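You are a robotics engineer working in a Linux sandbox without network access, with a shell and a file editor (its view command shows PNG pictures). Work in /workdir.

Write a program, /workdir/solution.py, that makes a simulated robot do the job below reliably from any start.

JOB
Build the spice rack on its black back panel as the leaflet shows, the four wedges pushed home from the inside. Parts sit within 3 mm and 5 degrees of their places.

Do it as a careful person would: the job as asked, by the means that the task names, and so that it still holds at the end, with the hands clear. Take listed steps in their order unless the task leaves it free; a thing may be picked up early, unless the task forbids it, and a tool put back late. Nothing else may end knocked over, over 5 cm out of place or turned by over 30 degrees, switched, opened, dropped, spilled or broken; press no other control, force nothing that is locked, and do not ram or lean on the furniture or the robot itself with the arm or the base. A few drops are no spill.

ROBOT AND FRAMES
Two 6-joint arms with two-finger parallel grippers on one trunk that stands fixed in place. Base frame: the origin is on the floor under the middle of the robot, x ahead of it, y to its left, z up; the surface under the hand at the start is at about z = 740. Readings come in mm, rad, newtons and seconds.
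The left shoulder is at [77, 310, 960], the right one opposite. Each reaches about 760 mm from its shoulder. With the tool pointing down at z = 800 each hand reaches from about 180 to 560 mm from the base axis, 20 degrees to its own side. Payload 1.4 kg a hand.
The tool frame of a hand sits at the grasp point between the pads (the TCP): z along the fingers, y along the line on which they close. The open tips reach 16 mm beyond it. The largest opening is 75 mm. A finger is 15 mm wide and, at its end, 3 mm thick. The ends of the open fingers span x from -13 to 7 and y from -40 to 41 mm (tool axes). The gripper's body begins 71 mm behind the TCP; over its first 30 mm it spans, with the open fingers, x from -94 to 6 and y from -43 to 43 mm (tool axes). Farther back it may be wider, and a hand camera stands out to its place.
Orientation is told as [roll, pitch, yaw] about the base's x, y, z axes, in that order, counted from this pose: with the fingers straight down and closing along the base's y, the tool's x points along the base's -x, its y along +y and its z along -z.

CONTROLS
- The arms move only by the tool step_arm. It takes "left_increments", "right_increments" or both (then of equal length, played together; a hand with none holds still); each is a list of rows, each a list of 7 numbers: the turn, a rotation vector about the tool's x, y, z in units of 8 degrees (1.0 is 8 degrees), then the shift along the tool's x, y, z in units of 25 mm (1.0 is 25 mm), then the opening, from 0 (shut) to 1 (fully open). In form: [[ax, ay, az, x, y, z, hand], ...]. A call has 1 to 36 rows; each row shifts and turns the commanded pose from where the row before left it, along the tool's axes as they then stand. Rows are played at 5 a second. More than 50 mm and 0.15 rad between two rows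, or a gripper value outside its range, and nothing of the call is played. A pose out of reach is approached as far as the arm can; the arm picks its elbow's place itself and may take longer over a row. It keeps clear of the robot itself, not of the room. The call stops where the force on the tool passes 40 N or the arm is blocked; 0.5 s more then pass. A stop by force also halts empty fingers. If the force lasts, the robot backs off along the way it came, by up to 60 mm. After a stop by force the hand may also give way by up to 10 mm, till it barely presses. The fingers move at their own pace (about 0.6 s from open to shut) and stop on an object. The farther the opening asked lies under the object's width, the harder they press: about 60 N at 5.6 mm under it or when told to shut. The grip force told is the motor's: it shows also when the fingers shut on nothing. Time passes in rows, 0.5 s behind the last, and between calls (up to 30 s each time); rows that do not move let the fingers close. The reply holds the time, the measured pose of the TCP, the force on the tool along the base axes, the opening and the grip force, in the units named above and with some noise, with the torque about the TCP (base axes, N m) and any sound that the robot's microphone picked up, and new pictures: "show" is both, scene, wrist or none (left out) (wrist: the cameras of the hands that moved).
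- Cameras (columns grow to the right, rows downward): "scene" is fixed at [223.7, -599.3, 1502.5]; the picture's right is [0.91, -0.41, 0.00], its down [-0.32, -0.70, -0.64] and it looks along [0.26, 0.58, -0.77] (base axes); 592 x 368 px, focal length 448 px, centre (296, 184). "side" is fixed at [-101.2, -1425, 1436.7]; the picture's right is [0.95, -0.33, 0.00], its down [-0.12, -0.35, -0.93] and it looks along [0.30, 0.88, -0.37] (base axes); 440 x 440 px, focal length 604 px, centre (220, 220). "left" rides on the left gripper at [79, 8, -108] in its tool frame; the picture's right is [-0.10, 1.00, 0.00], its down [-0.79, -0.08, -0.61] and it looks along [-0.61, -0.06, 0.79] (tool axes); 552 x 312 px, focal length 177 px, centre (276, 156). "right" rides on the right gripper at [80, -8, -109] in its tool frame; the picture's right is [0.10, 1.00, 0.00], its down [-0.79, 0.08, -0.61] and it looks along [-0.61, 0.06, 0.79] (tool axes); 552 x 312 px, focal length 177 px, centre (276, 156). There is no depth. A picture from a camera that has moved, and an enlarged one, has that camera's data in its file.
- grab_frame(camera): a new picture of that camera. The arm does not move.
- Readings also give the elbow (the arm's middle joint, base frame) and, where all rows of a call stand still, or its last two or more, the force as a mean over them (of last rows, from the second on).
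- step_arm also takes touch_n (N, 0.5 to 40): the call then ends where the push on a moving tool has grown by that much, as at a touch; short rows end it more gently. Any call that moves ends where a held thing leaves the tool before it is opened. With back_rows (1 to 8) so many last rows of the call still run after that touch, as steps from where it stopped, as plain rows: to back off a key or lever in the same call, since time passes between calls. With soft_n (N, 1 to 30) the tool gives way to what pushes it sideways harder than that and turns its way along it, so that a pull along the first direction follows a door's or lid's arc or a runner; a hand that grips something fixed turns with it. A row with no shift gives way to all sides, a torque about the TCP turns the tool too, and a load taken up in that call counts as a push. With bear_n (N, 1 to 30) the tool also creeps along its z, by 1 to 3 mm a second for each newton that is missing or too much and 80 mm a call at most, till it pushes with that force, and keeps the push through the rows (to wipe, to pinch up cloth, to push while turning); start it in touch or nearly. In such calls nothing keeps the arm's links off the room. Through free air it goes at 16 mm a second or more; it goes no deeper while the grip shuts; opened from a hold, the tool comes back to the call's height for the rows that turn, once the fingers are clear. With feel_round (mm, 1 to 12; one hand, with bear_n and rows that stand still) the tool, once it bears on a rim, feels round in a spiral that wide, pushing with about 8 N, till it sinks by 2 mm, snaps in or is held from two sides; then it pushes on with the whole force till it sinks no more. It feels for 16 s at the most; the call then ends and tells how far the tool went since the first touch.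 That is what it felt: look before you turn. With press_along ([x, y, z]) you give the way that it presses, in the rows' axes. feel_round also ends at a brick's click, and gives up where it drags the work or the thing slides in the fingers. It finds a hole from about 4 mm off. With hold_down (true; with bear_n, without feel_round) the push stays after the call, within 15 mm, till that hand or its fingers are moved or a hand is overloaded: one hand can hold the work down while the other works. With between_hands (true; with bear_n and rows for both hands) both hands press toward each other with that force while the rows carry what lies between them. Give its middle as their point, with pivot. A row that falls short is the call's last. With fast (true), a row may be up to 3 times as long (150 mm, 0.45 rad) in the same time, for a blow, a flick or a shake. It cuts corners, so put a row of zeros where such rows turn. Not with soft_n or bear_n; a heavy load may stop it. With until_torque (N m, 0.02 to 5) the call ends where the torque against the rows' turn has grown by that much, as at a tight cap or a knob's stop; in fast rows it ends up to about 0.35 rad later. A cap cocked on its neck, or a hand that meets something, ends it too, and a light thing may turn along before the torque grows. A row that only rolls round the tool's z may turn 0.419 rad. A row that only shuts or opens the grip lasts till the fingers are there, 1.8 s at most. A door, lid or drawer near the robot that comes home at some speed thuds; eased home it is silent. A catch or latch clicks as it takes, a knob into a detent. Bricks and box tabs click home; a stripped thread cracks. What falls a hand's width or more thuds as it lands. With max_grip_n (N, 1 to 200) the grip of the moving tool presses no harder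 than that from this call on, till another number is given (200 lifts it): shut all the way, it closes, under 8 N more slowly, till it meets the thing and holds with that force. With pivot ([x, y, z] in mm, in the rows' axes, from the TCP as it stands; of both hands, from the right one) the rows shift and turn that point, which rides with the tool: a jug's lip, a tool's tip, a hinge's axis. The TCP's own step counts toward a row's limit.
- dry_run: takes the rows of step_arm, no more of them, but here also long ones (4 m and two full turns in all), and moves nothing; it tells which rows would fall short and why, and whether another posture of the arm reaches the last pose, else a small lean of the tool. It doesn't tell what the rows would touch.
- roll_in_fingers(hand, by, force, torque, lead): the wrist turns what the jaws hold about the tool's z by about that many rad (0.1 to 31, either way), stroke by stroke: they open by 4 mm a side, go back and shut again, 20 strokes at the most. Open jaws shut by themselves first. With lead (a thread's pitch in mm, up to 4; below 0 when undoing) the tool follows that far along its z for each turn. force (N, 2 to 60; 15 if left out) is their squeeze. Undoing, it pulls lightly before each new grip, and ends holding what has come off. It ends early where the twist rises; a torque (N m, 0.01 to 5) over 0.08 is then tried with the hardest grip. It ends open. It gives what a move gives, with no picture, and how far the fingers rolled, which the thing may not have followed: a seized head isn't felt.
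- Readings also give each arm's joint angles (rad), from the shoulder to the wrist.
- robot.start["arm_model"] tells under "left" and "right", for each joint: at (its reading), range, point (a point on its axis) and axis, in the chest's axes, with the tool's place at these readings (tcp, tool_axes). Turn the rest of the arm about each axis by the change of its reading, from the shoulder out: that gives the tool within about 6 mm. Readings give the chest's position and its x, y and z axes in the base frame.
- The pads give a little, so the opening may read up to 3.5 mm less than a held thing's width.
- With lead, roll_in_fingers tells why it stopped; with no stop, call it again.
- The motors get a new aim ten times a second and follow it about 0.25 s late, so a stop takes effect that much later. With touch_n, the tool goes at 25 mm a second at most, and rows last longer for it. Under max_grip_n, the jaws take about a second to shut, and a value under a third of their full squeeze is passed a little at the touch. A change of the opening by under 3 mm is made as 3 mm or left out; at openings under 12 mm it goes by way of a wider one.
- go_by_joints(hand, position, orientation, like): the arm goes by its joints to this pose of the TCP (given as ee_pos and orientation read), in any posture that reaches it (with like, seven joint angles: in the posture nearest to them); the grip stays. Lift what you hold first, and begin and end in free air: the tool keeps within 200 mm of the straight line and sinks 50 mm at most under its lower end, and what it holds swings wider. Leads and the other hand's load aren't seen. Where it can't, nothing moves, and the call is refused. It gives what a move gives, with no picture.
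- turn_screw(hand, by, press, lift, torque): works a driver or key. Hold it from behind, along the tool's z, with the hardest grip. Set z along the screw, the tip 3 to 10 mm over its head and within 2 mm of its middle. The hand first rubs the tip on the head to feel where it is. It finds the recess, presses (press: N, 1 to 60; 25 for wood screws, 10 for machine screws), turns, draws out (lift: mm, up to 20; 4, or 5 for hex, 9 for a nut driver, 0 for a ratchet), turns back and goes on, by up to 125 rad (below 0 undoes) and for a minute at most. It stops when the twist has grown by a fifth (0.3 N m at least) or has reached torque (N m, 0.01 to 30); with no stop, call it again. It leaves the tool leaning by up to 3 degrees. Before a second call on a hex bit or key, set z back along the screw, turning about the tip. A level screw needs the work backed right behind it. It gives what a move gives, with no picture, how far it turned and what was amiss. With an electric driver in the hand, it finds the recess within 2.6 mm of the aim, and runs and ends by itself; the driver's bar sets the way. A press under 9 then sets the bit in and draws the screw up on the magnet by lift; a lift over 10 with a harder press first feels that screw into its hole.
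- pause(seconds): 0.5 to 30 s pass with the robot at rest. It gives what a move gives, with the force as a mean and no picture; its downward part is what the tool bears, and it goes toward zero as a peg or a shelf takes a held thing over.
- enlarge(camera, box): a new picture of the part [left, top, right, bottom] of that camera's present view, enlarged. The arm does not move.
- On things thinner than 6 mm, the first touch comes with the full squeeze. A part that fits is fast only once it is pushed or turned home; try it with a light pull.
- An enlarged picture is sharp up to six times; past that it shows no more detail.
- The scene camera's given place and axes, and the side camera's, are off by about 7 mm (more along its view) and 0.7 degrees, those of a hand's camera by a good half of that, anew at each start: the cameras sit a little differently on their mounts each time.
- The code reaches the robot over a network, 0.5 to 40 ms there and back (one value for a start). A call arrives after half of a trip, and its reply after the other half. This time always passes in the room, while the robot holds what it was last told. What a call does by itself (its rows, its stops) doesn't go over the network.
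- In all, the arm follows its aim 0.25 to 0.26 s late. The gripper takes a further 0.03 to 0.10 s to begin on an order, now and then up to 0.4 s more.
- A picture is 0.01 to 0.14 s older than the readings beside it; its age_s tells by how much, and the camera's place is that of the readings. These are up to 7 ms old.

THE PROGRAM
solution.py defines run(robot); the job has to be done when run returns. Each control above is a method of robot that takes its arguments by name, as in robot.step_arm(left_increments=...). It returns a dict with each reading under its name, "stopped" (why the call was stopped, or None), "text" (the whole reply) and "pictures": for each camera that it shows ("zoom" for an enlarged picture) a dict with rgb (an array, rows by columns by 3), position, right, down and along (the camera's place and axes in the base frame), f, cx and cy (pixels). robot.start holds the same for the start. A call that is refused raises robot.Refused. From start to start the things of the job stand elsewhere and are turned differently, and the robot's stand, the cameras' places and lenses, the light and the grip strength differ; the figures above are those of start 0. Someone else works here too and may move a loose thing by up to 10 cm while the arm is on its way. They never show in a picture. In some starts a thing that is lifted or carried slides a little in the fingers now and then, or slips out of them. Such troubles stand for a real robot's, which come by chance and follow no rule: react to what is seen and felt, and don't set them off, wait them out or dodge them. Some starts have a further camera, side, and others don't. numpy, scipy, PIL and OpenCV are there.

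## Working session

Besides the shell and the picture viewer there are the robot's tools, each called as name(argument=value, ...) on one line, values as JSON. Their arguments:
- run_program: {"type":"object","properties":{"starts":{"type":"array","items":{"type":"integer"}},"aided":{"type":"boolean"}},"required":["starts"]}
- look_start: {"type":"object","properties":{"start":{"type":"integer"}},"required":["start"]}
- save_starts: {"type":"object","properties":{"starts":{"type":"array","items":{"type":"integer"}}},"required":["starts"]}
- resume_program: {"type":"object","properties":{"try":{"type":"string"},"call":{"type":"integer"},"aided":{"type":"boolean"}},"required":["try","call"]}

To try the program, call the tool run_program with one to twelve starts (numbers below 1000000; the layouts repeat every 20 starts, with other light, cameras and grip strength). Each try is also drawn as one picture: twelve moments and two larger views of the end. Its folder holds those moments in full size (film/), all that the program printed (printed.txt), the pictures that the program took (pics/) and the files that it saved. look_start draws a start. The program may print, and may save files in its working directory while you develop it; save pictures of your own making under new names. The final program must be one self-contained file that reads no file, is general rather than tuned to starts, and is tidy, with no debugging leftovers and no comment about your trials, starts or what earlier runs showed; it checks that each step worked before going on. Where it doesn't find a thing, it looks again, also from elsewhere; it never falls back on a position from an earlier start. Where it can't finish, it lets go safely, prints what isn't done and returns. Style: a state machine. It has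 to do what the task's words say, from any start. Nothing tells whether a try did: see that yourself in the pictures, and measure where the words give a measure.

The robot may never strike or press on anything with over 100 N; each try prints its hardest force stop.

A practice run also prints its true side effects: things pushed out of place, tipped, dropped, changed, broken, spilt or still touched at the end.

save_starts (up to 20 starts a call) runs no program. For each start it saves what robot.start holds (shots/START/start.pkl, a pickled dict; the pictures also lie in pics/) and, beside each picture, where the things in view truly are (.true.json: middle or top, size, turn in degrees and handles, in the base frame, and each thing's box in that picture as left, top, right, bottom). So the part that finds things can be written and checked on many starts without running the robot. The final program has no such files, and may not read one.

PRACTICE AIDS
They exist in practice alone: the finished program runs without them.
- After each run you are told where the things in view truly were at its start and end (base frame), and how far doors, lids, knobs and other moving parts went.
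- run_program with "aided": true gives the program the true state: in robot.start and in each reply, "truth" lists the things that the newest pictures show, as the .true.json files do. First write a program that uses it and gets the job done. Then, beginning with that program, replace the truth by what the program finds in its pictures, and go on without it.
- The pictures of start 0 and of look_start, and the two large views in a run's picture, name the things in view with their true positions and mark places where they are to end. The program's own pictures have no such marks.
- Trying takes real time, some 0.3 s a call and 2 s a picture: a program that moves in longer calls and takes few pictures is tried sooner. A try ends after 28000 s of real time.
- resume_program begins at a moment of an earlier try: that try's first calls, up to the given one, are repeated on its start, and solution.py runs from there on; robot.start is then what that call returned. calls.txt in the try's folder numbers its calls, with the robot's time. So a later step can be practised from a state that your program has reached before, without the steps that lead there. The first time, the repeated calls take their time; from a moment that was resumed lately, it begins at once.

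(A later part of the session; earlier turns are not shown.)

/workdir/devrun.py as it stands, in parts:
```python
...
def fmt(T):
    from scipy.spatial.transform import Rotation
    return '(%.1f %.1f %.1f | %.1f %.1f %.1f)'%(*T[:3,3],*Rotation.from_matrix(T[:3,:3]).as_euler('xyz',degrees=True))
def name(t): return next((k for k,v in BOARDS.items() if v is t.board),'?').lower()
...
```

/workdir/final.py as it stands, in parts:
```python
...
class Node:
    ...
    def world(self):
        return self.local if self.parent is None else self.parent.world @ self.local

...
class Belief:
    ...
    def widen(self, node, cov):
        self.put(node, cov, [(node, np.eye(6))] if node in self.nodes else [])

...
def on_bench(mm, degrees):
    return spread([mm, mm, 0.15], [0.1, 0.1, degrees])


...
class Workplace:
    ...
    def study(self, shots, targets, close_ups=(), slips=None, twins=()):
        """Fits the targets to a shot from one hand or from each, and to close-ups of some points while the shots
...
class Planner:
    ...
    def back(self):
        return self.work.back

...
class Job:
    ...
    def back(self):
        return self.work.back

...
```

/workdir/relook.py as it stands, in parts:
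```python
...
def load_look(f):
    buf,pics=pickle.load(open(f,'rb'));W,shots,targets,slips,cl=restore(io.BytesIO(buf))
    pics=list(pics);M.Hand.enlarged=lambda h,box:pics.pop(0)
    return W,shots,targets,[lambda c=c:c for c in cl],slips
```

run_program(starts=[146,147,148,149,150,151,152,153,154,155,156,157])

```text
start 146: the program ran to its end; ended at 897 s after 950 calls; force stops 0; side effects: none; picture: runs/042_start146/film.png
truly, at the start (base frame, mm): spice rack back middle [454.0, -25.0, 746.0], turned -99.0 degrees; birch side panel middle [450.0, 210.0, 795.0], turned 0.0 degrees; white shelf strip middle [450.0, -215.0, 776.0], turned 0.0 degrees; oak guard rail middle [277.0, 124.0, 744.0], turned -84.0 degrees; walnut wedge middle [567.0, 325.0, 751.0], turned 72.0 degrees; walnut wedge middle [477.0, 328.0, 751.0], turned -9.0 degrees; birch side panel middle [450.0, 155.0, 795.0], turned 0.0 degrees; white shelf strip middle [450.0, -270.0, 776.0], turned 0.0 degrees; oak guard rail middle [276.0, -249.0, 744.0], turned 87.0 degrees; walnut wedge middle [293.0, -71.0, 751.0], turned 73.0 degrees; walnut wedge middle [564.0, -381.0, 751.0], turned 108.0 degrees; black divider middle [450.0, 265.0, 776.0], turned 0.0 degrees; green rocker switch middle [310.0, 510.0, 760.0], turned -90.0 degrees; white rocker switch middle [390.0, 510.0, 760.0], turned -90.0 degrees; clear fuse cover middle [285.0, 630.0, 752.0], turned -90.0 degrees; yellow rocker switch middle [470.0, 510.0, 760.0], turned -90.0 degrees
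truly, at the end (base frame, mm): spice rack back middle [422.0, -36.0, 746.0], turned -88.0 degrees; birch side panel middle [419.0, 64.0, 790.0], turned 2.0 degrees; white shelf strip middle [437.0, -35.0, 782.0], turned 92.0 degrees; oak guard rail middle [390.0, -37.0, 816.0], turned -88.0 degrees; walnut wedge middle [387.0, 64.0, 832.0], turned 92.0 degrees; walnut wedge middle [483.0, -135.0, 832.0], turned -89.0 degrees; birch side panel middle [425.0, -136.0, 790.0], turned 2.0 degrees; white shelf strip middle [347.0, -38.0, 782.0], turned 92.0 degrees; oak guard rail middle [480.0, -34.0, 816.0], turned 92.0 degrees; walnut wedge middle [393.0, -137.0, 832.0], turned -88.0 degrees; walnut wedge middle [477.0, 67.0, 832.0], turned 92.0 degrees; black divider middle [392.0, -37.0, 782.0], turned 2.0 degrees; green rocker switch middle [310.0, 510.0, 760.0], turned -90.0 degrees; blue plug middle [293.0, -521.0, 747.0], turned 0.0 degrees; white rocker switch middle [390.0, 510.0, 760.0], turned -90.0 degrees; green plug middle [332.0, -521.0, 747.0], turned 0.0 degrees
back_offs 0 again 0 | END c950 11 mounted; real 30 min cpu 260 s

start 147: the program ran to its end; ended at 937 s after 998 calls; force stops 0; side effects: none; picture: runs/042_start147/film.png
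truly, at the start (base frame, mm): spice rack back middle [528.0, -33.0, 746.0], turned -101.0 degrees; birch side panel middle [500.0, 210.0, 795.0], turned 0.0 degrees; white shelf strip middle [500.0, -215.0, 776.0], turned 0.0 degrees; oak guard rail middle [610.0, 311.0, 744.0], turned 177.0 degrees; walnut wedge middle [367.0, 252.0, 751.0], turned -81.0 degrees; walnut wedge middle [539.0, 368.0, 751.0], turned -155.0 degrees; birch side panel middle [500.0, 155.0, 795.0], turned 0.0 degrees; white shelf strip middle [500.0, -270.0, 776.0], turned 0.0 degrees; oak guard rail middle [324.0, -38.0, 744.0], turned 67.0 degrees; walnut wedge middle [475.0, -367.0, 751.0], turned 4.0 degrees; walnut wedge middle [511.0, -424.0, 751.0], turned -64.0 degrees; black divider middle [500.0, 265.0, 776.0], turned 0.0 degrees; green rocker switch middle [360.0, 510.0, 760.0], turned -90.0 degrees; white rocker switch middle [440.0, 510.0, 760.0], turned -90.0 degrees; clear fuse cover middle [335.0, 630.0, 752.0], turned -90.0 degrees; yellow rocker switch middle [520.0, 510.0, 760.0], turned -90.0 degrees
truly, at the end (base frame, mm): spice rack back middle [416.0, -34.0, 746.0], turned -91.0 degrees; birch side panel middle [417.0, 65.0, 790.0], turned -1.0 degrees; white shelf strip middle [431.0, -35.0, 782.0], turned 89.0 degrees; oak guard rail middle [474.0, -35.0, 816.0], turned 89.0 degrees; walnut wedge middle [385.0, 66.0, 832.0], turned 89.0 degrees; walnut wedge middle [475.0, 66.0, 832.0], turned 89.0 degrees; birch side panel middle [414.0, -135.0, 790.0], turned -1.0 degrees; white shelf strip middle [341.0, -34.0, 782.0], turned 89.0 degrees; oak guard rail middle [384.0, -34.0, 816.0], turned 89.0 degrees; walnut wedge middle [382.0, -134.0, 832.0],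 turned -91.0 degrees; walnut wedge middle [472.0, -135.0, 832.0], turned -91.0 degrees; black divider middle [386.0, -34.0, 782.0], turned -1.0 degrees; green rocker switch middle [360.0, 510.0, 760.0], turned -90.0 degrees; blue plug middle [297.0, -521.0, 747.0], turned 0.0 degrees; blue plug middle [342.0, -521.0, 747.0], turned 0.0 degrees; green plug middle [382.0, -521.0, 747.0], turned 0.0 degrees
back_offs 1 again 1 | END c998 11 mounted; real 30 min cpu 258 s

start 148: the program ran to its end; ended at 909 s after 953 calls; force stops 0; side effects: none; picture: runs/042_start148/film.png
truly, at the start (base frame, mm): spice rack back middle [519.0, -20.0, 746.0], turned -87.0 degrees; birch side panel middle [500.0, 210.0, 795.0], turned 0.0 degrees; white shelf strip middle [500.0, -215.0, 776.0], turned 0.0 degrees; oak guard rail middle [362.0, 146.0, 744.0], turned -88.0 degrees; walnut wedge middle [297.0, 280.0, 751.0], turned -127.0 degrees; walnut wedge middle [657.0, 348.0, 751.0], turned 94.0 degrees; birch side panel middle [500.0, 155.0, 795.0], turned 0.0 degrees; white shelf strip middle [500.0, -270.0, 776.0], turned 0.0 degrees; oak guard rail middle [299.0, -182.0, 744.0], turned -88.0 degrees; walnut wedge middle [502.0, -362.0, 751.0], turned -11.0 degrees; walnut wedge middle [482.0, -427.0, 751.0], turned 142.0 degrees; black divider middle [500.0, 265.0, 776.0], turned 0.0 degrees; green rocker switch middle [360.0, 510.0, 760.0], turned -90.0 degrees; white rocker switch middle [440.0, 510.0, 760.0], turned -90.0 degrees; clear fuse cover middle [335.0, 630.0, 752.0], turned -90.0 degrees; yellow rocker switch middle [520.0, 510.0, 760.0], turned -90.0 degrees
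truly, at the end (base frame, mm): spice rack back middle [416.0, -42.0, 746.0], turned -94.0 degrees; birch side panel middle [423.0, 58.0, 790.0], turned -4.0 degrees; white shelf strip middle [431.0, -42.0, 782.0], turned 86.0 degrees; oak guard rail middle [384.0, -39.0, 816.0], turned 86.0 degrees; walnut wedge middle [391.0, 61.0, 832.0], turned 86.0 degrees; walnut wedge middle [481.0, 55.0, 832.0], turned 86.0 degrees; birch side panel middle [409.0, -141.0, 790.0], turned -4.0 degrees; white shelf strip middle [341.0, -36.0, 782.0], turned 86.0 degrees; oak guard rail middle [474.0, -46.0, 816.0], turned -94.0 degrees; walnut wedge middle [377.0, -139.0, 832.0], turned -94.0 degrees; walnut wedge middle [467.0, -146.0, 832.0], turned -94.0 degrees; black divider middle [386.0, -39.0, 782.0], turned -4.0 degrees; green rocker switch middle [360.0, 510.0, 760.0], turned -90.0 degrees; blue plug middle [297.0, -521.0, 747.0], turned 0.0 degrees; blue plug middle [342.0, -521.0, 747.0], turned 0.0 degrees; green plug middle [382.0, -521.0, 747.0], turned 0.0 degrees
back_offs 1 again 0 | END c953 11 mounted; real 29 min cpu 252 s

start 149: the program ran to its end; ended at 842 s after 873 calls; force stops 0; side effects: none; picture: runs/042_start149/film.png
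truly, at the start (base frame, mm): spice rack back middle [524.0, -26.0, 746.0], turned -91.0 degrees; birch side panel middle [500.0, 210.0, 795.0], turned 0.0 degrees; white shelf strip middle [500.0, -215.0, 776.0], turned 0.0 degrees; oak guard rail middle [331.0, 78.0, 744.0], turned -82.0 degrees; walnut wedge middle [408.0, 336.0, 751.0], turned -141.0 degrees; walnut wedge middle [675.0, 216.0, 751.0], turned -42.0 degrees; birch side panel middle [500.0, 155.0, 795.0], turned 0.0 degrees; white shelf strip middle [500.0, -270.0, 776.0], turned 0.0 degrees; oak guard rail middle [334.0, -193.0, 744.0], turned -85.0 degrees; walnut wedge middle [616.0, -366.0, 751.0], turned 86.0 degrees; walnut wedge middle [440.0, -343.0, 751.0], turned 156.0 degrees; black divider middle [500.0, 265.0, 776.0], turned 0.0 degrees; blue plug middle [297.0, -521.0, 747.0], turned 0.0 degrees; blue plug middle [342.0, -521.0, 747.0], turned 0.0 degrees; green plug middle [382.0, -521.0, 747.0], turned 0.0 degrees; green plug middle [427.0, -521.0, 747.0], turned 0.0 degrees
truly, at the end (base frame, mm): spice rack back middle [410.0, -32.0, 746.0], turned -90.0 degrees; birch side panel middle [411.0, 68.0, 790.0], turned 0.0 degrees; white shelf strip middle [426.0, -32.0, 782.0], turned 90.0 degrees; oak guard rail middle [468.0, -32.0, 816.0], turned -90.0 degrees; walnut wedge middle [378.0, 67.0, 832.0], turned 90.0 degrees; walnut wedge middle [468.0, -133.0, 832.0], turned -91.0 degrees; birch side panel middle [410.0, -132.0, 790.0], turned 0.0 degrees; white shelf strip middle [335.0, -32.0, 782.0], turned 90.0 degrees; oak guard rail middle [378.0, -33.0, 816.0], turned -90.0 degrees; walnut wedge middle [469.0, 68.0, 832.0], turned 90.0 degrees; walnut wedge middle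 [378.0, -133.0, 832.0], turned -90.0 degrees; black divider middle [380.0, -32.0, 782.0], turned 0.0 degrees; green rocker switch middle [360.0, 510.0, 760.0], turned -90.0 degrees; blue plug middle [297.0, -521.0, 747.0], turned 0.0 degrees; blue plug middle [342.0, -521.0, 747.0], turned 0.0 degrees; green plug middle [382.0, -521.0, 747.0], turned 0.0 degrees
back_offs 0 again 0 | END c873 11 mounted; real 27 min cpu 240 s

start 150: the program ran to its end; ended at 862 s after 937 calls; force stops 0; side effects: none; picture: runs/042_start150/film.png
truly, at the start (base frame, mm): spice rack back middle [382.0, -19.0, 746.0], turned -89.0 degrees; birch side panel middle [400.0, 210.0, 795.0], turned 0.0 degrees; white shelf strip middle [400.0, -215.0, 776.0], turned 0.0 degrees; oak guard rail middle [226.0, 82.0, 744.0], turned -95.0 degrees; walnut wedge middle [501.0, 310.0, 751.0], turned -164.0 degrees; walnut wedge middle [210.0, 279.0, 751.0], turned 101.0 degrees; birch side panel middle [400.0, 155.0, 795.0], turned 0.0 degrees; white shelf strip middle [400.0, -270.0, 776.0], turned 0.0 degrees; oak guard rail middle [218.0, -194.0, 744.0], turned -96.0 degrees; walnut wedge middle [317.0, -353.0, 751.0], turned 88.0 degrees; walnut wedge middle [519.0, -359.0, 751.0], turned -128.0 degrees; black divider middle [400.0, 265.0, 776.0], turned 0.0 degrees; leaflet middle [643.0, 41.0, 873.0], turned -92.0 degrees
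truly, at the end (base frame, mm): spice rack back middle [385.0, -11.0, 746.0], turned -86.0 degrees; birch side panel middle [379.0, 89.0, 790.0], turned 4.0 degrees; white shelf strip middle [400.0, -10.0, 782.0], turned 94.0 degrees; oak guard rail middle [443.0, -7.0, 817.0], turned -87.0 degrees; walnut wedge middle [437.0, 93.0, 832.0], turned 93.0 degrees; walnut wedge middle [347.0, 88.0, 832.0], turned 93.0 degrees; birch side panel middle [391.0, -111.0, 790.0], turned 3.0 degrees; white shelf strip middle [310.0, -16.0, 782.0], turned 94.0 degrees; oak guard rail middle [353.0, -13.0, 817.0], turned -87.0 degrees; walnut wedge middle [359.0, -113.0, 832.0], turned -86.0 degrees; walnut wedge middle [449.0, -107.0, 832.0], turned -87.0 degrees; black divider middle [355.0, -13.0, 782.0], turned 4.0 degrees; white rocker switch middle [340.0, 510.0, 760.0], turned -90.0 degrees; green rocker switch middle [260.0, 510.0, 760.0], turned -90.0 degrees; green plug middle [282.0, -521.0, 747.0], turned 0.0 degrees; green plug middle [327.0, -521.0, 747.0], turned 0.0 degrees
back_offs 1 again 0 | END c937 11 mounted; real 29 min cpu 254 s

start 151: the program ran to its end; ended at 924 s after 958 calls; force stops 0; side effects: none; picture: runs/042_start151/film.png
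truly, at the start (base frame, mm): spice rack back middle [539.0, -89.0, 746.0], turned -88.0 degrees; birch side panel middle [500.0, 160.0, 795.0], turned 0.0 degrees; white shelf strip middle [500.0, -265.0, 776.0], turned 0.0 degrees; oak guard rail middle [317.0, 42.0, 744.0], turned 101.0 degrees; walnut wedge middle [337.0, 268.0, 751.0], turned 64.0 degrees; walnut wedge middle [443.0, 277.0, 751.0], turned 47.0 degrees; birch side panel middle [500.0, 105.0, 795.0], turned 0.0 degrees; white shelf strip middle [500.0, -320.0, 776.0], turned 0.0 degrees; oak guard rail middle [306.0, -230.0, 744.0], turned -95.0 degrees; walnut wedge middle [461.0, -393.0, 751.0], turned 119.0 degrees; walnut wedge middle [581.0, -406.0, 751.0], turned 99.0 degrees; black divider middle [500.0, 215.0, 776.0], turned 0.0 degrees; blue plug middle [297.0, -571.0, 747.0], turned 0.0 degrees; green rocker switch middle [360.0, 460.0, 760.0], turned -90.0 degrees; blue plug middle [342.0, -571.0, 747.0], turned 0.0 degrees; green plug middle [382.0, -571.0, 747.0], turned 0.0 degrees
truly, at the end (base frame, mm): spice rack back middle [386.0, -90.0, 746.0], turned -92.0 degrees; birch side panel middle [389.0, 10.0, 790.0], turned -2.0 degrees; white shelf strip middle [311.0, -87.0, 782.0], turned 88.0 degrees; oak guard rail middle [444.0, -91.0, 816.0], turned 88.0 degrees; walnut wedge middle [357.0, 11.0, 832.0], turned 88.0 degrees; walnut wedge middle [441.0, -192.0, 832.0], turned -92.0 degrees; birch side panel middle [383.0, -189.0, 790.0], turned -2.0 degrees; white shelf strip middle [401.0, -90.0, 782.0], turned 88.0 degrees; oak guard rail middle [354.0, -89.0, 816.0], turned -92.0 degrees; walnut wedge middle [351.0, -189.0, 832.0], turned -92.0 degrees; walnut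 wedge middle [447.0, 9.0, 832.0], turned 88.0 degrees; black divider middle [356.0, -89.0, 782.0], turned -2.0 degrees; green rocker switch middle [360.0, 460.0, 760.0], turned -90.0 degrees; white rocker switch middle [440.0, 460.0, 760.0], turned -90.0 degrees; blue plug middle [297.0, -571.0, 747.0], turned 0.0 degrees; clear fuse cover middle [335.0, 580.0, 752.0], turned -90.0 degrees
back_offs 2 again 0 | END c958 11 mounted; real 30 min cpu 260 s

start 152: the program ran to its end; ended at 968 s after 958 calls; force stops 0; side effects: none; picture: runs/042_start152/film.png
truly, at the start (base frame, mm): spice rack back middle [505.0, -33.0, 746.0], turned -80.0 degrees; birch side panel middle [500.0, 210.0, 795.0], turned 0.0 degrees; white shelf strip middle [500.0, -215.0, 776.0], turned 0.0 degrees; oak guard rail middle [329.0, 101.0, 744.0], turned -93.0 degrees; walnut wedge middle [471.0, 355.0, 751.0], turned -161.0 degrees; walnut wedge middle [597.0, 260.0, 751.0], turned -40.0 degrees; birch side panel middle [500.0, 155.0, 795.0], turned 0.0 degrees; white shelf strip middle [500.0, -270.0, 776.0], turned 0.0 degrees; oak guard rail middle [319.0, -214.0, 744.0], turned -79.0 degrees; walnut wedge middle [396.0, -394.0, 751.0], turned -58.0 degrees; walnut wedge middle [518.0, -390.0, 751.0], turned 108.0 degrees; black divider middle [500.0, 265.0, 776.0], turned 0.0 degrees; green rocker switch middle [360.0, 510.0, 760.0], turned -90.0 degrees; white rocker switch middle [440.0, 510.0, 760.0], turned -90.0 degrees; clear fuse cover middle [335.0, 630.0, 752.0], turned -90.0 degrees; yellow rocker switch middle [520.0, 510.0, 760.0], turned -90.0 degrees
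truly, at the end (base frame, mm): spice rack back middle [412.0, -22.0, 746.0], turned -91.0 degrees; birch side panel middle [415.0, 78.0, 790.0], turned -1.0 degrees; white shelf strip middle [427.0, -22.0, 782.0], turned 89.0 degrees; oak guard rail middle [380.0, -22.0, 816.0], turned -91.0 degrees; walnut wedge middle [383.0, 79.0, 832.0], turned 89.0 degrees; walnut wedge middle [472.0, 77.0, 832.0], turned 89.0 degrees; birch side panel middle [410.0, -122.0, 790.0], turned -1.0 degrees; white shelf strip middle [337.0, -20.0, 782.0], turned 89.0 degrees; oak guard rail middle [470.0, -24.0, 816.0], turned 89.0 degrees; walnut wedge middle [378.0, -122.0, 832.0], turned -91.0 degrees; walnut wedge middle [468.0, -124.0, 832.0], turned -91.0 degrees; black divider middle [383.0, -22.0, 782.0], turned -1.0 degrees; green rocker switch middle [360.0, 510.0, 760.0], turned -90.0 degrees; blue plug middle [297.0, -521.0, 747.0], turned 0.0 degrees; blue plug middle [342.0, -521.0, 747.0], turned 0.0 degrees; green plug middle [382.0, -521.0, 747.0], turned 0.0 degrees
back_offs 0 again 0 | Setback: a rail lies otherwise than was thought | END c958 11 mounted; real 29 min cpu 260 s

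start 153: the program ran to its end; ended at 1002 s after 1027 calls; force stops 0; side effects: none; picture: runs/042_start153/film.png
truly, at the start (base frame, mm): spice rack back middle [542.0, -24.0, 746.0], turned -93.0 degrees; birch side panel middle [500.0, 210.0, 795.0], turned 0.0 degrees; white shelf strip middle [500.0, -215.0, 776.0], turned 0.0 degrees; oak guard rail middle [335.0, 208.0, 744.0], turned -99.0 degrees; walnut wedge middle [505.0, 336.0, 751.0], turned 36.0 degrees; walnut wedge middle [671.0, 273.0, 751.0], turned -49.0 degrees; birch side panel middle [500.0, 155.0, 795.0], turned 0.0 degrees; white shelf strip middle [500.0, -270.0, 776.0], turned 0.0 degrees; oak guard rail middle [332.0, -284.0, 744.0], turned 85.0 degrees; walnut wedge middle [437.0, -329.0, 751.0], turned -19.0 degrees; walnut wedge middle [382.0, -117.0, 751.0], turned 147.0 degrees; black divider middle [500.0, 265.0, 776.0], turned 0.0 degrees; green rocker switch middle [360.0, 510.0, 760.0], turned -90.0 degrees; clear fuse cover middle [335.0, 630.0, 752.0], turned -90.0 degrees; white rocker switch middle [440.0, 510.0, 760.0], turned -90.0 degrees; yellow rocker switch middle [520.0, 510.0, 760.0], turned -90.0 degrees
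truly, at the end (base frame, mm): spice rack back middle [414.0, -35.0, 746.0], turned -92.0 degrees; birch side panel middle [417.0, 65.0, 790.0], turned -2.0 degrees; white shelf strip middle [429.0, -35.0, 782.0], turned 88.0 degrees; oak guard rail middle [472.0, -37.0, 816.0], turned -92.0 degrees; walnut wedge middle [385.0, 66.0, 832.0], turned 88.0 degrees; walnut wedge middle [475.0, 64.0, 832.0], turned 88.0 degrees; birch side panel middle [410.0, -134.0, 790.0], turned -2.0 degrees; white shelf strip middle [339.0, -32.0, 782.0], turned 88.0 degrees; oak guard rail middle [382.0, -34.0, 816.0], turned 88.0 degrees; walnut wedge middle [468.0, -138.0, 832.0], turned -92.0 degrees; walnut wedge middle [378.0, -133.0, 832.0], turned -92.0 degrees; black divider middle [384.0, -34.0, 782.0], turned -2.0 degrees; green rocker switch middle [360.0, 510.0, 760.0], turned -90.0 degrees; blue plug middle [297.0, -521.0, 747.0], turned 0.0 degrees; blue plug middle [343.0, -521.0, 747.0], turned 0.0 degrees; green plug middle [382.0, -521.0, 747.0], turned 0.0 degrees
back_offs 1 again 0 | END c1027 11 mounted; real 31 min cpu 271 s

start 154: the program ran to its end; ended at 891 s after 959 calls; force stops 0; side effects: none; picture: runs/042_start154/film.png
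truly, at the start (base frame, mm): spice rack back middle [479.0, -37.0, 746.0], turned -94.0 degrees; birch side panel middle [450.0, 210.0, 795.0], turned 0.0 degrees; white shelf strip middle [450.0, -215.0, 776.0], turned 0.0 degrees; oak guard rail middle [291.0, 88.0, 744.0], turned 92.0 degrees; walnut wedge middle [641.0, 319.0, 751.0], turned 134.0 degrees; walnut wedge middle [322.0, 354.0, 751.0], turned 131.0 degrees; birch side panel middle [450.0, 155.0, 795.0], turned 0.0 degrees; white shelf strip middle [450.0, -270.0, 776.0], turned 0.0 degrees; oak guard rail middle [260.0, -291.0, 744.0], turned -84.0 degrees; walnut wedge middle [270.0, -120.0, 751.0], turned 42.0 degrees; walnut wedge middle [344.0, -322.0, 751.0], turned -32.0 degrees; black divider middle [450.0, 265.0, 776.0], turned 0.0 degrees; green rocker switch middle [310.0, 510.0, 760.0], turned -90.0 degrees; white rocker switch middle [390.0, 510.0, 760.0], turned -90.0 degrees; clear fuse cover middle [285.0, 630.0, 752.0], turned -90.0 degrees; yellow rocker switch middle [470.0, 510.0, 760.0], turned -90.0 degrees
truly, at the end (base frame, mm): spice rack back middle [418.0, -47.0, 746.0], turned -96.0 degrees; birch side panel middle [427.0, 52.0, 790.0], turned -6.0 degrees; white shelf strip middle [433.0, -49.0, 782.0], turned 84.0 degrees; oak guard rail middle [475.0, -53.0, 816.0], turned 84.0 degrees; walnut wedge middle [466.0, -152.0, 832.0], turned -95.0 degrees; walnut wedge middle [396.0, 55.0, 832.0], turned 86.0 degrees; birch side panel middle [408.0, -147.0, 790.0], turned -6.0 degrees; white shelf strip middle [343.0, -41.0, 782.0], turned 84.0 degrees; oak guard rail middle [386.0, -45.0, 816.0], turned -96.0 degrees; walnut wedge middle [485.0, 47.0, 832.0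], turned 84.0 degrees; walnut wedge middle [376.0, -145.0, 832.0], turned -96.0 degrees; black divider middle [388.0, -45.0, 782.0], turned -6.0 degrees; green rocker switch middle [310.0, 510.0, 760.0], turned -90.0 degrees; white rocker switch middle [390.0, 510.0, 760.0], turned -90.0 degrees; blue plug middle [292.0, -521.0, 747.0], turned 0.0 degrees; green plug middle [332.0, -521.0, 747.0], turned 0.0 degrees
back_offs 1 again 0 | END c959 11 mounted; real 30 min cpu 273 s

start 155: the program ran to its end; ended at 898 s after 935 calls; force stops 0; side effects: none; picture: runs/042_start155/film.png
truly, at the start (base frame, mm): spice rack back middle [510.0, -17.0, 746.0], turned -105.0 degrees; birch side panel middle [500.0, 210.0, 795.0], turned 0.0 degrees; white shelf strip middle [500.0, -215.0, 776.0], turned 0.0 degrees; oak guard rail middle [274.0, 209.0, 744.0], turned -93.0 degrees; walnut wedge middle [354.0, 236.0, 751.0], turned -6.0 degrees; walnut wedge middle [360.0, 186.0, 751.0], turned -155.0 degrees; birch side panel middle [500.0, 155.0, 795.0], turned 0.0 degrees; white shelf strip middle [500.0, -270.0, 776.0], turned 0.0 degrees; oak guard rail middle [345.0, -180.0, 744.0], turned -90.0 degrees; walnut wedge middle [298.0, -239.0, 751.0], turned 70.0 degrees; walnut wedge middle [584.0, -418.0, 751.0], turned -37.0 degrees; black divider middle [500.0, 265.0, 776.0], turned 0.0 degrees; green rocker switch middle [360.0, 510.0, 760.0], turned -90.0 degrees; blue plug middle [297.0, -521.0, 747.0], turned 0.0 degrees; blue plug middle [342.0, -521.0, 747.0], turned 0.0 degrees
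truly, at the end (base frame, mm): spice rack back middle [423.0, -36.0, 746.0], turned -90.0 degrees; birch side panel middle [423.0, 65.0, 790.0], turned 0.0 degrees; white shelf strip middle [438.0, -35.0, 782.0], turned 90.0 degrees; oak guard rail middle [481.0, -35.0, 816.0], turned -90.0 degrees; walnut wedge middle [481.0, -136.0, 832.0], turned -90.0 degrees; walnut wedge middle [391.0, 65.0, 832.0], turned 90.0 degrees; birch side panel middle [423.0, -135.0, 790.0], turned 0.0 degrees; white shelf strip middle [348.0, -35.0, 782.0], turned 90.0 degrees; oak guard rail middle [391.0, -36.0, 817.0], turned -90.0 degrees; walnut wedge middle [391.0, -136.0, 832.0], turned -90.0 degrees; walnut wedge middle [481.0, 65.0, 832.0], turned 90.0 degrees; black divider middle [393.0, -36.0, 782.0], turned 0.0 degrees; green rocker switch middle [360.0, 510.0, 760.0], turned -90.0 degrees; blue plug middle [297.0, -521.0, 747.0], turned 0.0 degrees; blue plug middle [342.0, -521.0, 747.0], turned 0.0 degrees; green plug middle [382.0, -521.0, 747.0], turned 0.0 degrees
back_offs 1 again 0 | END c935 11 mounted; real 30 min cpu 255 s

start 156: the program ran to its end; ended at 897 s after 918 calls; force stops 0; side effects: none; picture: runs/042_start156/film.png
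truly, at the start (base frame, mm): spice rack back middle [543.0, -26.0, 746.0], turned -93.0 degrees; birch side panel middle [500.0, 210.0, 795.0], turned 0.0 degrees; white shelf strip middle [500.0, -215.0, 776.0], turned 0.0 degrees; oak guard rail middle [304.0, 103.0, 744.0], turned -91.0 degrees; walnut wedge middle [380.0, 252.0, 751.0], turned -40.0 degrees; walnut wedge middle [333.0, 287.0, 751.0], turned -86.0 degrees; birch side panel middle [500.0, 155.0, 795.0], turned 0.0 degrees; white shelf strip middle [500.0, -270.0, 776.0], turned 0.0 degrees; oak guard rail middle [332.0, -195.0, 744.0], turned -96.0 degrees; walnut wedge middle [495.0, -410.0, 751.0], turned 57.0 degrees; walnut wedge middle [452.0, -333.0, 751.0], turned -70.0 degrees; black divider middle [500.0, 265.0, 776.0], turned 0.0 degrees; blue plug middle [342.0, -521.0, 747.0], turned 0.0 degrees; blue plug middle [297.0, -521.0, 747.0], turned 0.0 degrees; green plug middle [382.0, -521.0, 747.0], turned 0.0 degrees; green plug middle [427.0, -521.0, 747.0], turned 0.0 degrees
truly, at the end (base frame, mm): spice rack back middle [407.0, -35.0, 746.0], turned -90.0 degrees; birch side panel middle [407.0, 66.0, 790.0], turned 0.0 degrees; white shelf strip middle [422.0, -34.0, 782.0], turned 90.0 degrees; oak guard rail middle [375.0, -35.0, 816.0], turned -90.0 degrees; walnut wedge middle [466.0, -135.0, 832.0], turned -90.0 degrees; walnut wedge middle [375.0, 65.0, 832.0], turned 90.0 degrees; birch side panel middle [407.0, -134.0, 790.0], turned 0.0 degrees; white shelf strip middle [332.0, -35.0, 782.0], turned 90.0 degrees; oak guard rail middle [465.0, -34.0, 816.0], turned -90.0 degrees; walnut wedge middle [465.0, 66.0, 832.0], turned 90.0 degrees; walnut wedge middle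 [375.0, -135.0, 832.0], turned -90.0 degrees; black divider middle [377.0, -35.0, 782.0], turned 0.0 degrees; green rocker switch middle [360.0, 510.0, 760.0], turned -90.0 degrees; blue plug middle [297.0, -521.0, 747.0], turned 0.0 degrees; blue plug middle [342.0, -521.0, 747.0], turned 0.0 degrees; green plug middle [382.0, -521.0, 747.0], turned 0.0 degrees
back_offs 0 again 0 | END c918 11 mounted; real 29 min cpu 251 s

start 157: the program ran to its end; ended at 1124 s after 1064 calls; force stops 1, the hardest at 46 N; side effects: none; picture: runs/042_start157/film.png
truly, at the start (base frame, mm): spice rack back middle [489.0, -35.0, 746.0], turned -88.0 degrees; birch side panel middle [450.0, 210.0, 795.0], turned 0.0 degrees; white shelf strip middle [450.0, -215.0, 776.0], turned 0.0 degrees; oak guard rail middle [278.0, 103.0, 744.0], turned 73.0 degrees; walnut wedge middle [302.0, 356.0, 751.0], turned 114.0 degrees; walnut wedge middle [428.0, 334.0, 751.0], turned 162.0 degrees; birch side panel middle [450.0, 155.0, 795.0], turned 0.0 degrees; white shelf strip middle [450.0, -270.0, 776.0], turned 0.0 degrees; oak guard rail middle [260.0, -169.0, 744.0], turned -93.0 degrees; walnut wedge middle [477.0, -420.0, 751.0], turned 70.0 degrees; walnut wedge middle [385.0, -416.0, 751.0], turned -109.0 degrees; black divider middle [450.0, 265.0, 776.0], turned 0.0 degrees; blue plug middle [292.0, -521.0, 747.0], turned 0.0 degrees; blue plug middle [247.0, -521.0, 747.0], turned 0.0 degrees; green plug middle [332.0, -521.0, 747.0], turned 0.0 degrees; green plug middle [377.0, -521.0, 747.0], turned 0.0 degrees
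truly, at the end (base frame, mm): spice rack back middle [487.0, -182.0, 771.0], turned -140.0 degrees; birch side panel middle [565.0, -110.0, 804.0], turned -49.0 degrees; white shelf strip middle [501.0, -188.0, 814.0], turned 41.0 degrees; oak guard rail middle [530.0, -214.0, 853.0], turned 41.0 degrees; walnut wedge middle [302.0, 356.0, 751.0], turned 114.0 degrees; walnut wedge middle [546.0, -77.0, 842.0], turned 40.0 degrees; birch side panel middle [417.0, -241.0, 836.0], turned -49.0 degrees; white shelf strip middle [442.0, -120.0, 804.0], turned 41.0 degrees; oak guard rail middle [471.0, -146.0, 843.0], turned -139.0 degrees; walnut wedge middle [477.0, -420.0, 751.0], turned 70.0 degrees; walnut wedge middle [401.0, -206.0, 873.0], turned -139.0 degrees; black divider middle [471.0, -154.0, 808.0], turned -49.0 degrees; green rocker switch middle [310.0, 510.0, 760.0], turned -90.0 degrees; blue plug middle [292.0, -521.0, 747.0], turned 0.0 degrees; white rocker switch middle [390.0, 510.0, 760.0], turned -90.0 degrees; green plug middle [332.0, -521.0, 747.0], turned 0.0 degrees
back_offs 0 again 0 |  it was | Setback: a wedge cannot be made out in the fingers | Setback: the right arm was stopped: stopped in row 14 (right hand): the force on the tool  | Setback: a back panel cannot be found | Setback: a back panel cannot be found | Setback: a back panel cannot be found | Setback: a back panel cannot be found | Setback: a back panel cannot be found | Setback: a back panel cannot be found | Setback: a back panel cannot be found | Setback: a back panel cannot be found | Setback: a back panel cannot be found | Setback: a back panel cannot be found | Setback: a back panel cannot be found | Setback: a back panel cannot be found | Not done: 3 x wedge | END c1064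 8 mounted; real 30 min cpu 255 s
```

```bash
cd /workdir; sed -n 44,80p runs/042_start157/log.txt | cut -c1-900
```

```text
 release c542 L76(0.97) off 0.8
choose 9s left wedge u-18 turn180 tilt8 cost 1.3 from (429 334|162) SLOT (-101 -32|180)
 pick_up c548 L77(0.93) L78(0.99) L79(0.99) line_up c563 L80(1.00) eyes 1 mirror 1 feel_bed c566 td(1.1 -0N) td(3.8 6N) L81(0.95) trim 0.1
 insert0 c571 home*3 L83(1.00)[-32.2 -2.0 0.7] Fz-0 push[-26.9 -1.5 1.2][-26.4 2.0 1.4][-21.6 0.9 2.3][-14.1 0.2 1.9] L84(1.00)[-15.7 0.2 1.7] Fz1 ->1
 insert1 c584 push[2.5 0.9 1.3] L85(1.00)[0.8 0.7 0.7] Fz2 ->2
 release c587 L86(1.00 back 2.5/0.2) off 0.6
choose 9s right wedge u-18 turn180 tilt8 cost 1.4 from (386 -416|-110) SLOT (101 -32|0)
 pick_up c592 L87(0.99) L88(0.95) L89(0.97 wedge 1.0/1.6) line_up c607 L90(0.96) eyes 1 mirror 1 feel_bed c611 td(-1.0 -0N) td(3.6 3N) L91(0.93) trim 0.6
 insert0 c616 home*4 L93(1.00)[-33.4 -2.2 1.0] Fz-0 push[-27.0 -1.7 1.2][-25.7 1.1 1.3][-21.8 0.6 1.6][-12.3 0.4 0.7] L94(1.00)[-13.8 -0.1 0.9] Fz1 ->1
 insert1 c630 push[-2.5 1.4 0.3] L95(0.95 back 5.4/0.5 -back -side -shelf -rail)[-10.8 -0.4 0.5] Fz4 ->1 push[4.5 5.6 1.4][11.0 -0.1 1.9][12.4 1.2 1.8] L96(0.69 -back -side -shelf -shelf -divider -rail -rail)Setback: a back panel is not where it was

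 recover c638
 set_aside c638 L97(0.97 -back) L98(0.00 rival+26 back 2.9/1.0 -wedge -back -side -shelf -shelf -divider -rail)Setback: a wedge cannot be made out in the fingers

 recover c644
 set_aside c644 put_down c644 TEXT c645 stopped in row 14 (right hand): the force on the tool passed its limit at 46 N (the readings are from after the stop); the commanded pose is now the measured one
Setback: the right arm was stopped: stopped in row 14 (right hand): the force on the tool passed its limit at 46 N (the readings are from after the stop); the commanded pose is now the measured one

 recover c645 TEXT c646 stopped in row 1 (right hand): the force on the tool changed by as much as was asked; the commanded pose now lies on the row's line, as far along as the tool got

 survey c648 53s back(415 -36 747|-89) wedge(303 356 751|113) wedge(477 -419 751|70)Setback: a back panel cannot be found

 recover c686
 survey c686 49s back(415 -36 747|-89) wedge(303 356 751|113) wedge(477 -419 751|70)Setback: a back panel cannot be found

 recover c725
 survey c725 54s back(415 -36 747|-89) wedge(303 356 751|113) wedge(477 -419 751|70)Setback: a back panel cannot be found

 recover c756
 survey c756 54s back(415 -36 747|-89) wedge(303 356 751|113) wedge(477 -419 751|70)Setback: a back panel cannot be found

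 recover c792
 survey c792 45s back(415 -36 747|-89) wedge(303 356 751|113) wedge(477 -419 751|70)Setback: a back panel cannot be found

 recover c828
 survey c828 46s back(415 -36 747|-89) wedge(303 356 751|113) wedge(477 -419 751|70)Setback: a back panel cannot be found
```

View /workdir/runs/042_start157/film.png

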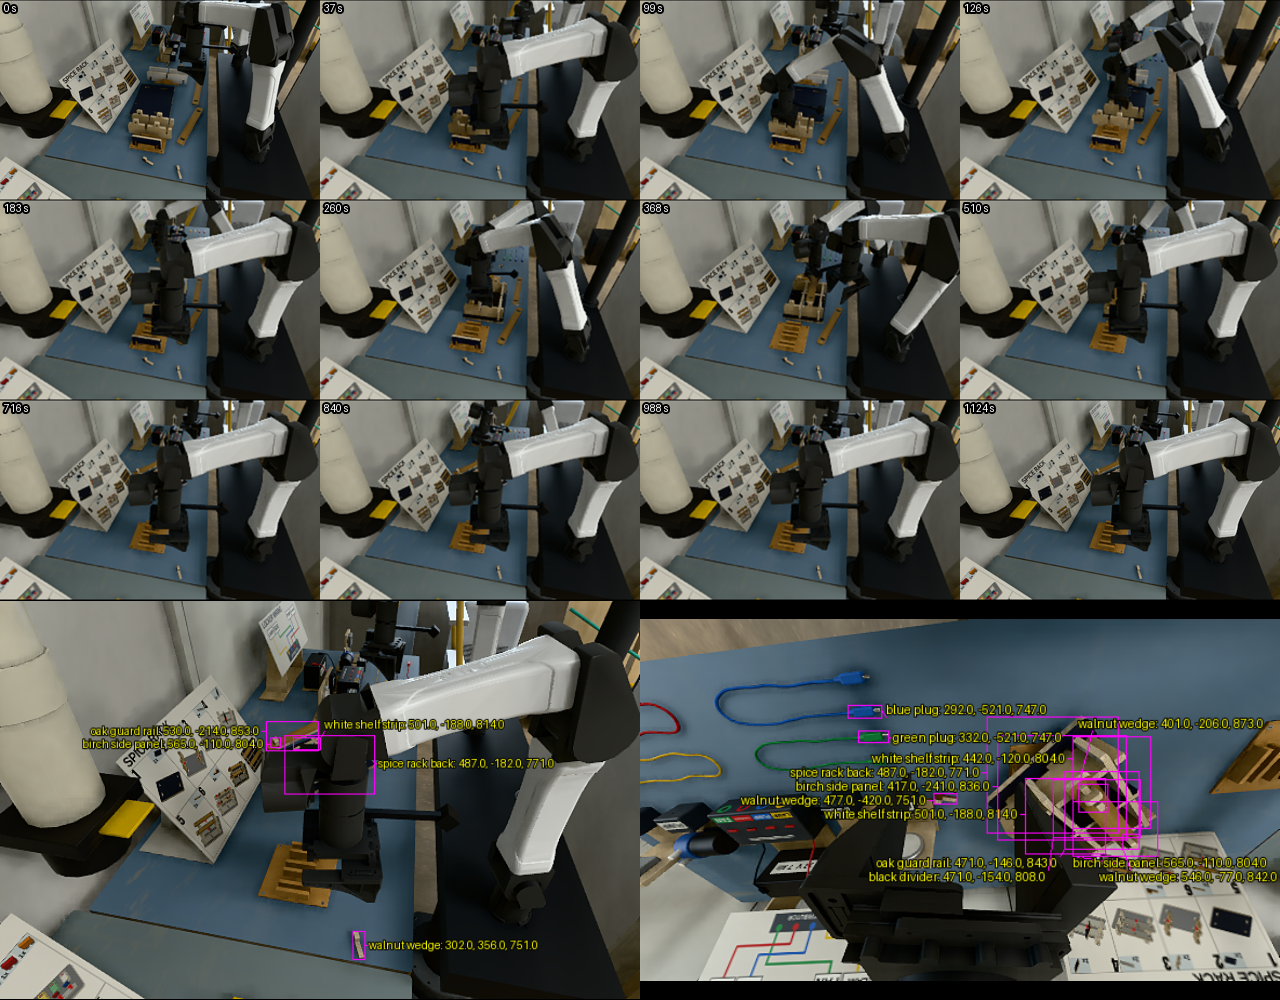

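```bash
cd /workdir; cat show.py; cat relook.py; python3 show.py 042_start157 94 95 96
```

```text
from dev import *
d=glob.glob(f'/workdir/runs/{sys.argv[1]}*')[0];ims=[];raw='-r' in sys.argv;k=2 if '-2' in sys.argv else 1
for n in [a for a in sys.argv[2:] if a[0]!='-']:
    im=np.array(Image.open(f'{d}/L/{n}.jpg'));t=[im[y:y+312,x:x+552][::-1,::-1].copy() for y in range(0,im.shape[0],312) for x in range(0,im.shape[1],552)]
    t=[cv2.resize(x,None,fx=k,fy=k,interpolation=cv2.INTER_CUBIC) for x in t if x.any()];cv2.putText(t[0],n,(3,14),0,.5,(255,255,0),1);ims+=t
grid(ims,3 if k==1 else 2)
from devrun import *
import io
def load_look(f):
    buf,pics=pickle.load(open(f,'rb'));W,shots,targets,slips,cl=restore(io.BytesIO(buf))
    pics=list(pics);M.Hand.enlarged=lambda h,box:pics.pop(0)
    return W,shots,targets,[lambda c=c:c for c in cl],slips
```

View /workdir/v/z.png

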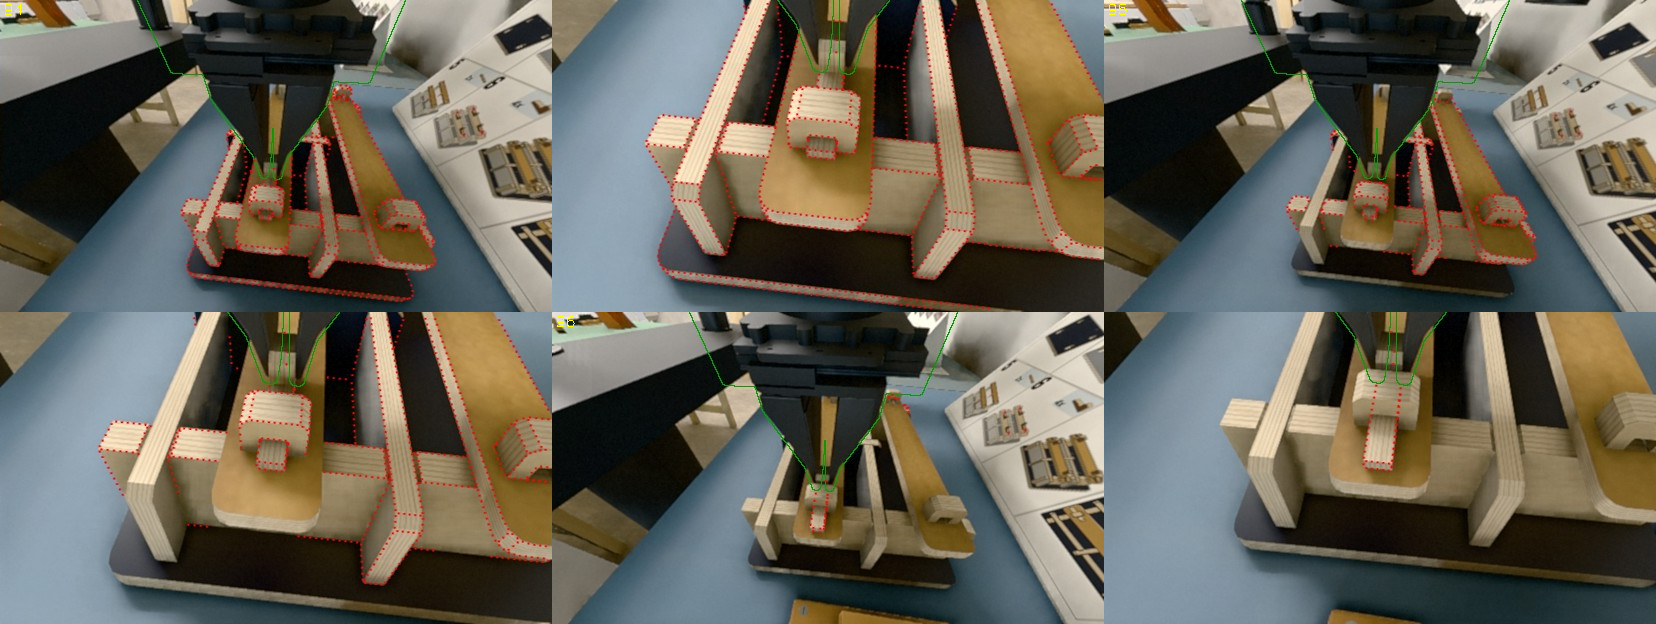

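```bash
cd /workdir; export OMP_NUM_THREADS=1 OPENBLAS_NUM_THREADS=1; ls runs/042_start157/L/*.pkl | tr '\n' ' '
cat > t44.py <<'E'
from relook import *
import glob
for f in sys.argv[1:]:
    for mm,deg in ((0,0),(3,1),(5,1.5),(8,3),(12,5),(20,6)):
        W,shots,targets,cl,slips=load_look(f);b0=W.back.world.copy();part=targets[0]
        if mm: W.belief.widen(W.back,on_bench(mm,deg))
        v=W.study(shots,targets,cl,slips)
        print(f[-22:],mm,deg,fmt(inv(b0)@W.back.world),'part in back',fmt(inv(W.back.world)@part.world),[name(t) for t in v if v[t]==MISSING])
E
python3 t44.py runs/042_start157/L/9[5678].pkl
```

```text
runs/042_start157/L/18.pkl runs/042_start157/L/3.pkl runs/042_start157/L/4.pkl runs/042_start157/L/55.pkl runs/042_start157/L/64.pkl runs/042_start157/L/86.pkl runs/042_start157/L/89.pkl runs/042_start157/L/9.pkl runs/042_start157/L/95.pkl runs/042_start157/L/96.pkl runs/042_start157/L/98.pkl /042_start157/L/95.pkl 0 0 (5.4 0.3 0.0 | -0.0 0.2 0.5) part in back (90.4 -32.1 87.5 | 0.7 1.1 -1.1) ['back', 'side', 'shelf', 'rail']
/042_start157/L/95.pkl 3 1 (7.0 0.5 0.2 | -0.0 0.4 0.4) part in back (90.3 -32.1 87.4 | 0.7 0.7 -0.9) ['side']
/042_start157/L/95.pkl 5 1.5 (7.3 0.5 0.2 | -0.0 0.4 0.4) part in back (90.3 -32.1 87.4 | 0.7 0.7 -0.9) ['side']
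/042_start157/L/95.pkl 8 3 (7.4 0.5 0.2 | -0.0 0.3 0.4) part in back (90.3 -32.1 87.4 | 0.7 0.7 -0.9) ['side']
/042_start157/L/95.pkl 12 5 (7.4 0.5 0.2 | -0.0 0.3 0.4) part in back (90.3 -32.1 87.4 | 0.7 0.7 -0.9) ['side']
/042_start157/L/95.pkl 20 6 (7.4 0.5 0.2 | -0.0 0.3 0.4) part in back (90.3 -32.1 87.4 | 0.7 0.7 -0.9) ['side']
/042_start157/L/96.pkl 0 0 (0.2 -1.8 -0.2 | -0.0 -0.1 0.4) part in back (114.0 -29.7 88.2 | 0.2 -2.3 -0.2) ['back', 'side', 'shelf', 'shelf', 'divider', 'rail', 'rail']
/042_start157/L/96.pkl 3 1 (11.3 -0.7 -0.2 | -0.1 -0.1 1.5) part in back (101.7 -33.5 88.1 | 0.3 -2.2 -1.0) ['back', 'side', 'shelf', 'shelf', 'rail', 'rail']
/042_start157/L/96.pkl 5 1.5 (13.3 -1.5 0.2 | -0.0 0.2 1.5) part in back (99.6 -32.6 86.9 | 0.2 -2.8 -0.9) []
/042_start157/L/96.pkl 8 3 (13.5 -1.5 0.2 | -0.0 0.2 1.5) part in back (99.6 -32.6 86.9 | 0.1 -2.8 -0.9) []
/042_start157/L/96.pkl 12 5 (13.6 -1.6 0.2 | -0.0 0.2 1.5) part in back (99.6 -32.6 86.9 | 0.2 -2.8 -0.9) []
/042_start157/L/96.pkl 20 6 (13.7 -1.6 0.2 | -0.0 0.2 1.5) part in back (99.6 -32.6 86.9 | 0.2 -2.8 -0.9) []
/042_start157/L/98.pkl 0 0 (2.5 -1.6 -0.1 | -0.0 -0.0 -1.0) part in back (80.0 -32.6 92.5 | -0.4 -5.4 0.5) ['wedge', 'back', 'side', 'shelf', 'shelf', 'divider', 'rail']
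/042_start157/L/98.pkl 3 1 (-1.5 -1.5 0.0 | 0.0 0.0 0.5) part in back (84.1 -35.4 91.9 | -0.5 -5.6 -1.2) ['wedge', 'back', 'side', 'shelf', 'shelf', 'divider', 'rail', 'rail']
/042_start157/L/98.pkl 5 1.5 (-13.0 -2.0 0.5 | -0.0 -0.9 -1.3) part in back (98.2 -32.3 86.8 | -0.6 -3.2 0.9) ['back']
/042_start157/L/98.pkl 8 3 (-13.2 -2.1 0.5 | -0.0 -0.8 -1.3) part in back (98.2 -32.3 86.8 | -0.6 -3.2 0.9) ['back']
/042_start157/L/98.pkl 12 5 (-13.3 -2.1 0.5 | -0.0 -0.8 -1.3) part in back (98.2 -32.3 86.9 | -0.6 -3.3 0.9) ['back']
/042_start157/L/98.pkl 20 6 (-13.3 -2.1 0.5 | -0.0 -0.8 -1.3) part in back (98.2 -32.3 86.9 | -0.6 -3.3 0.9) ['back']
```

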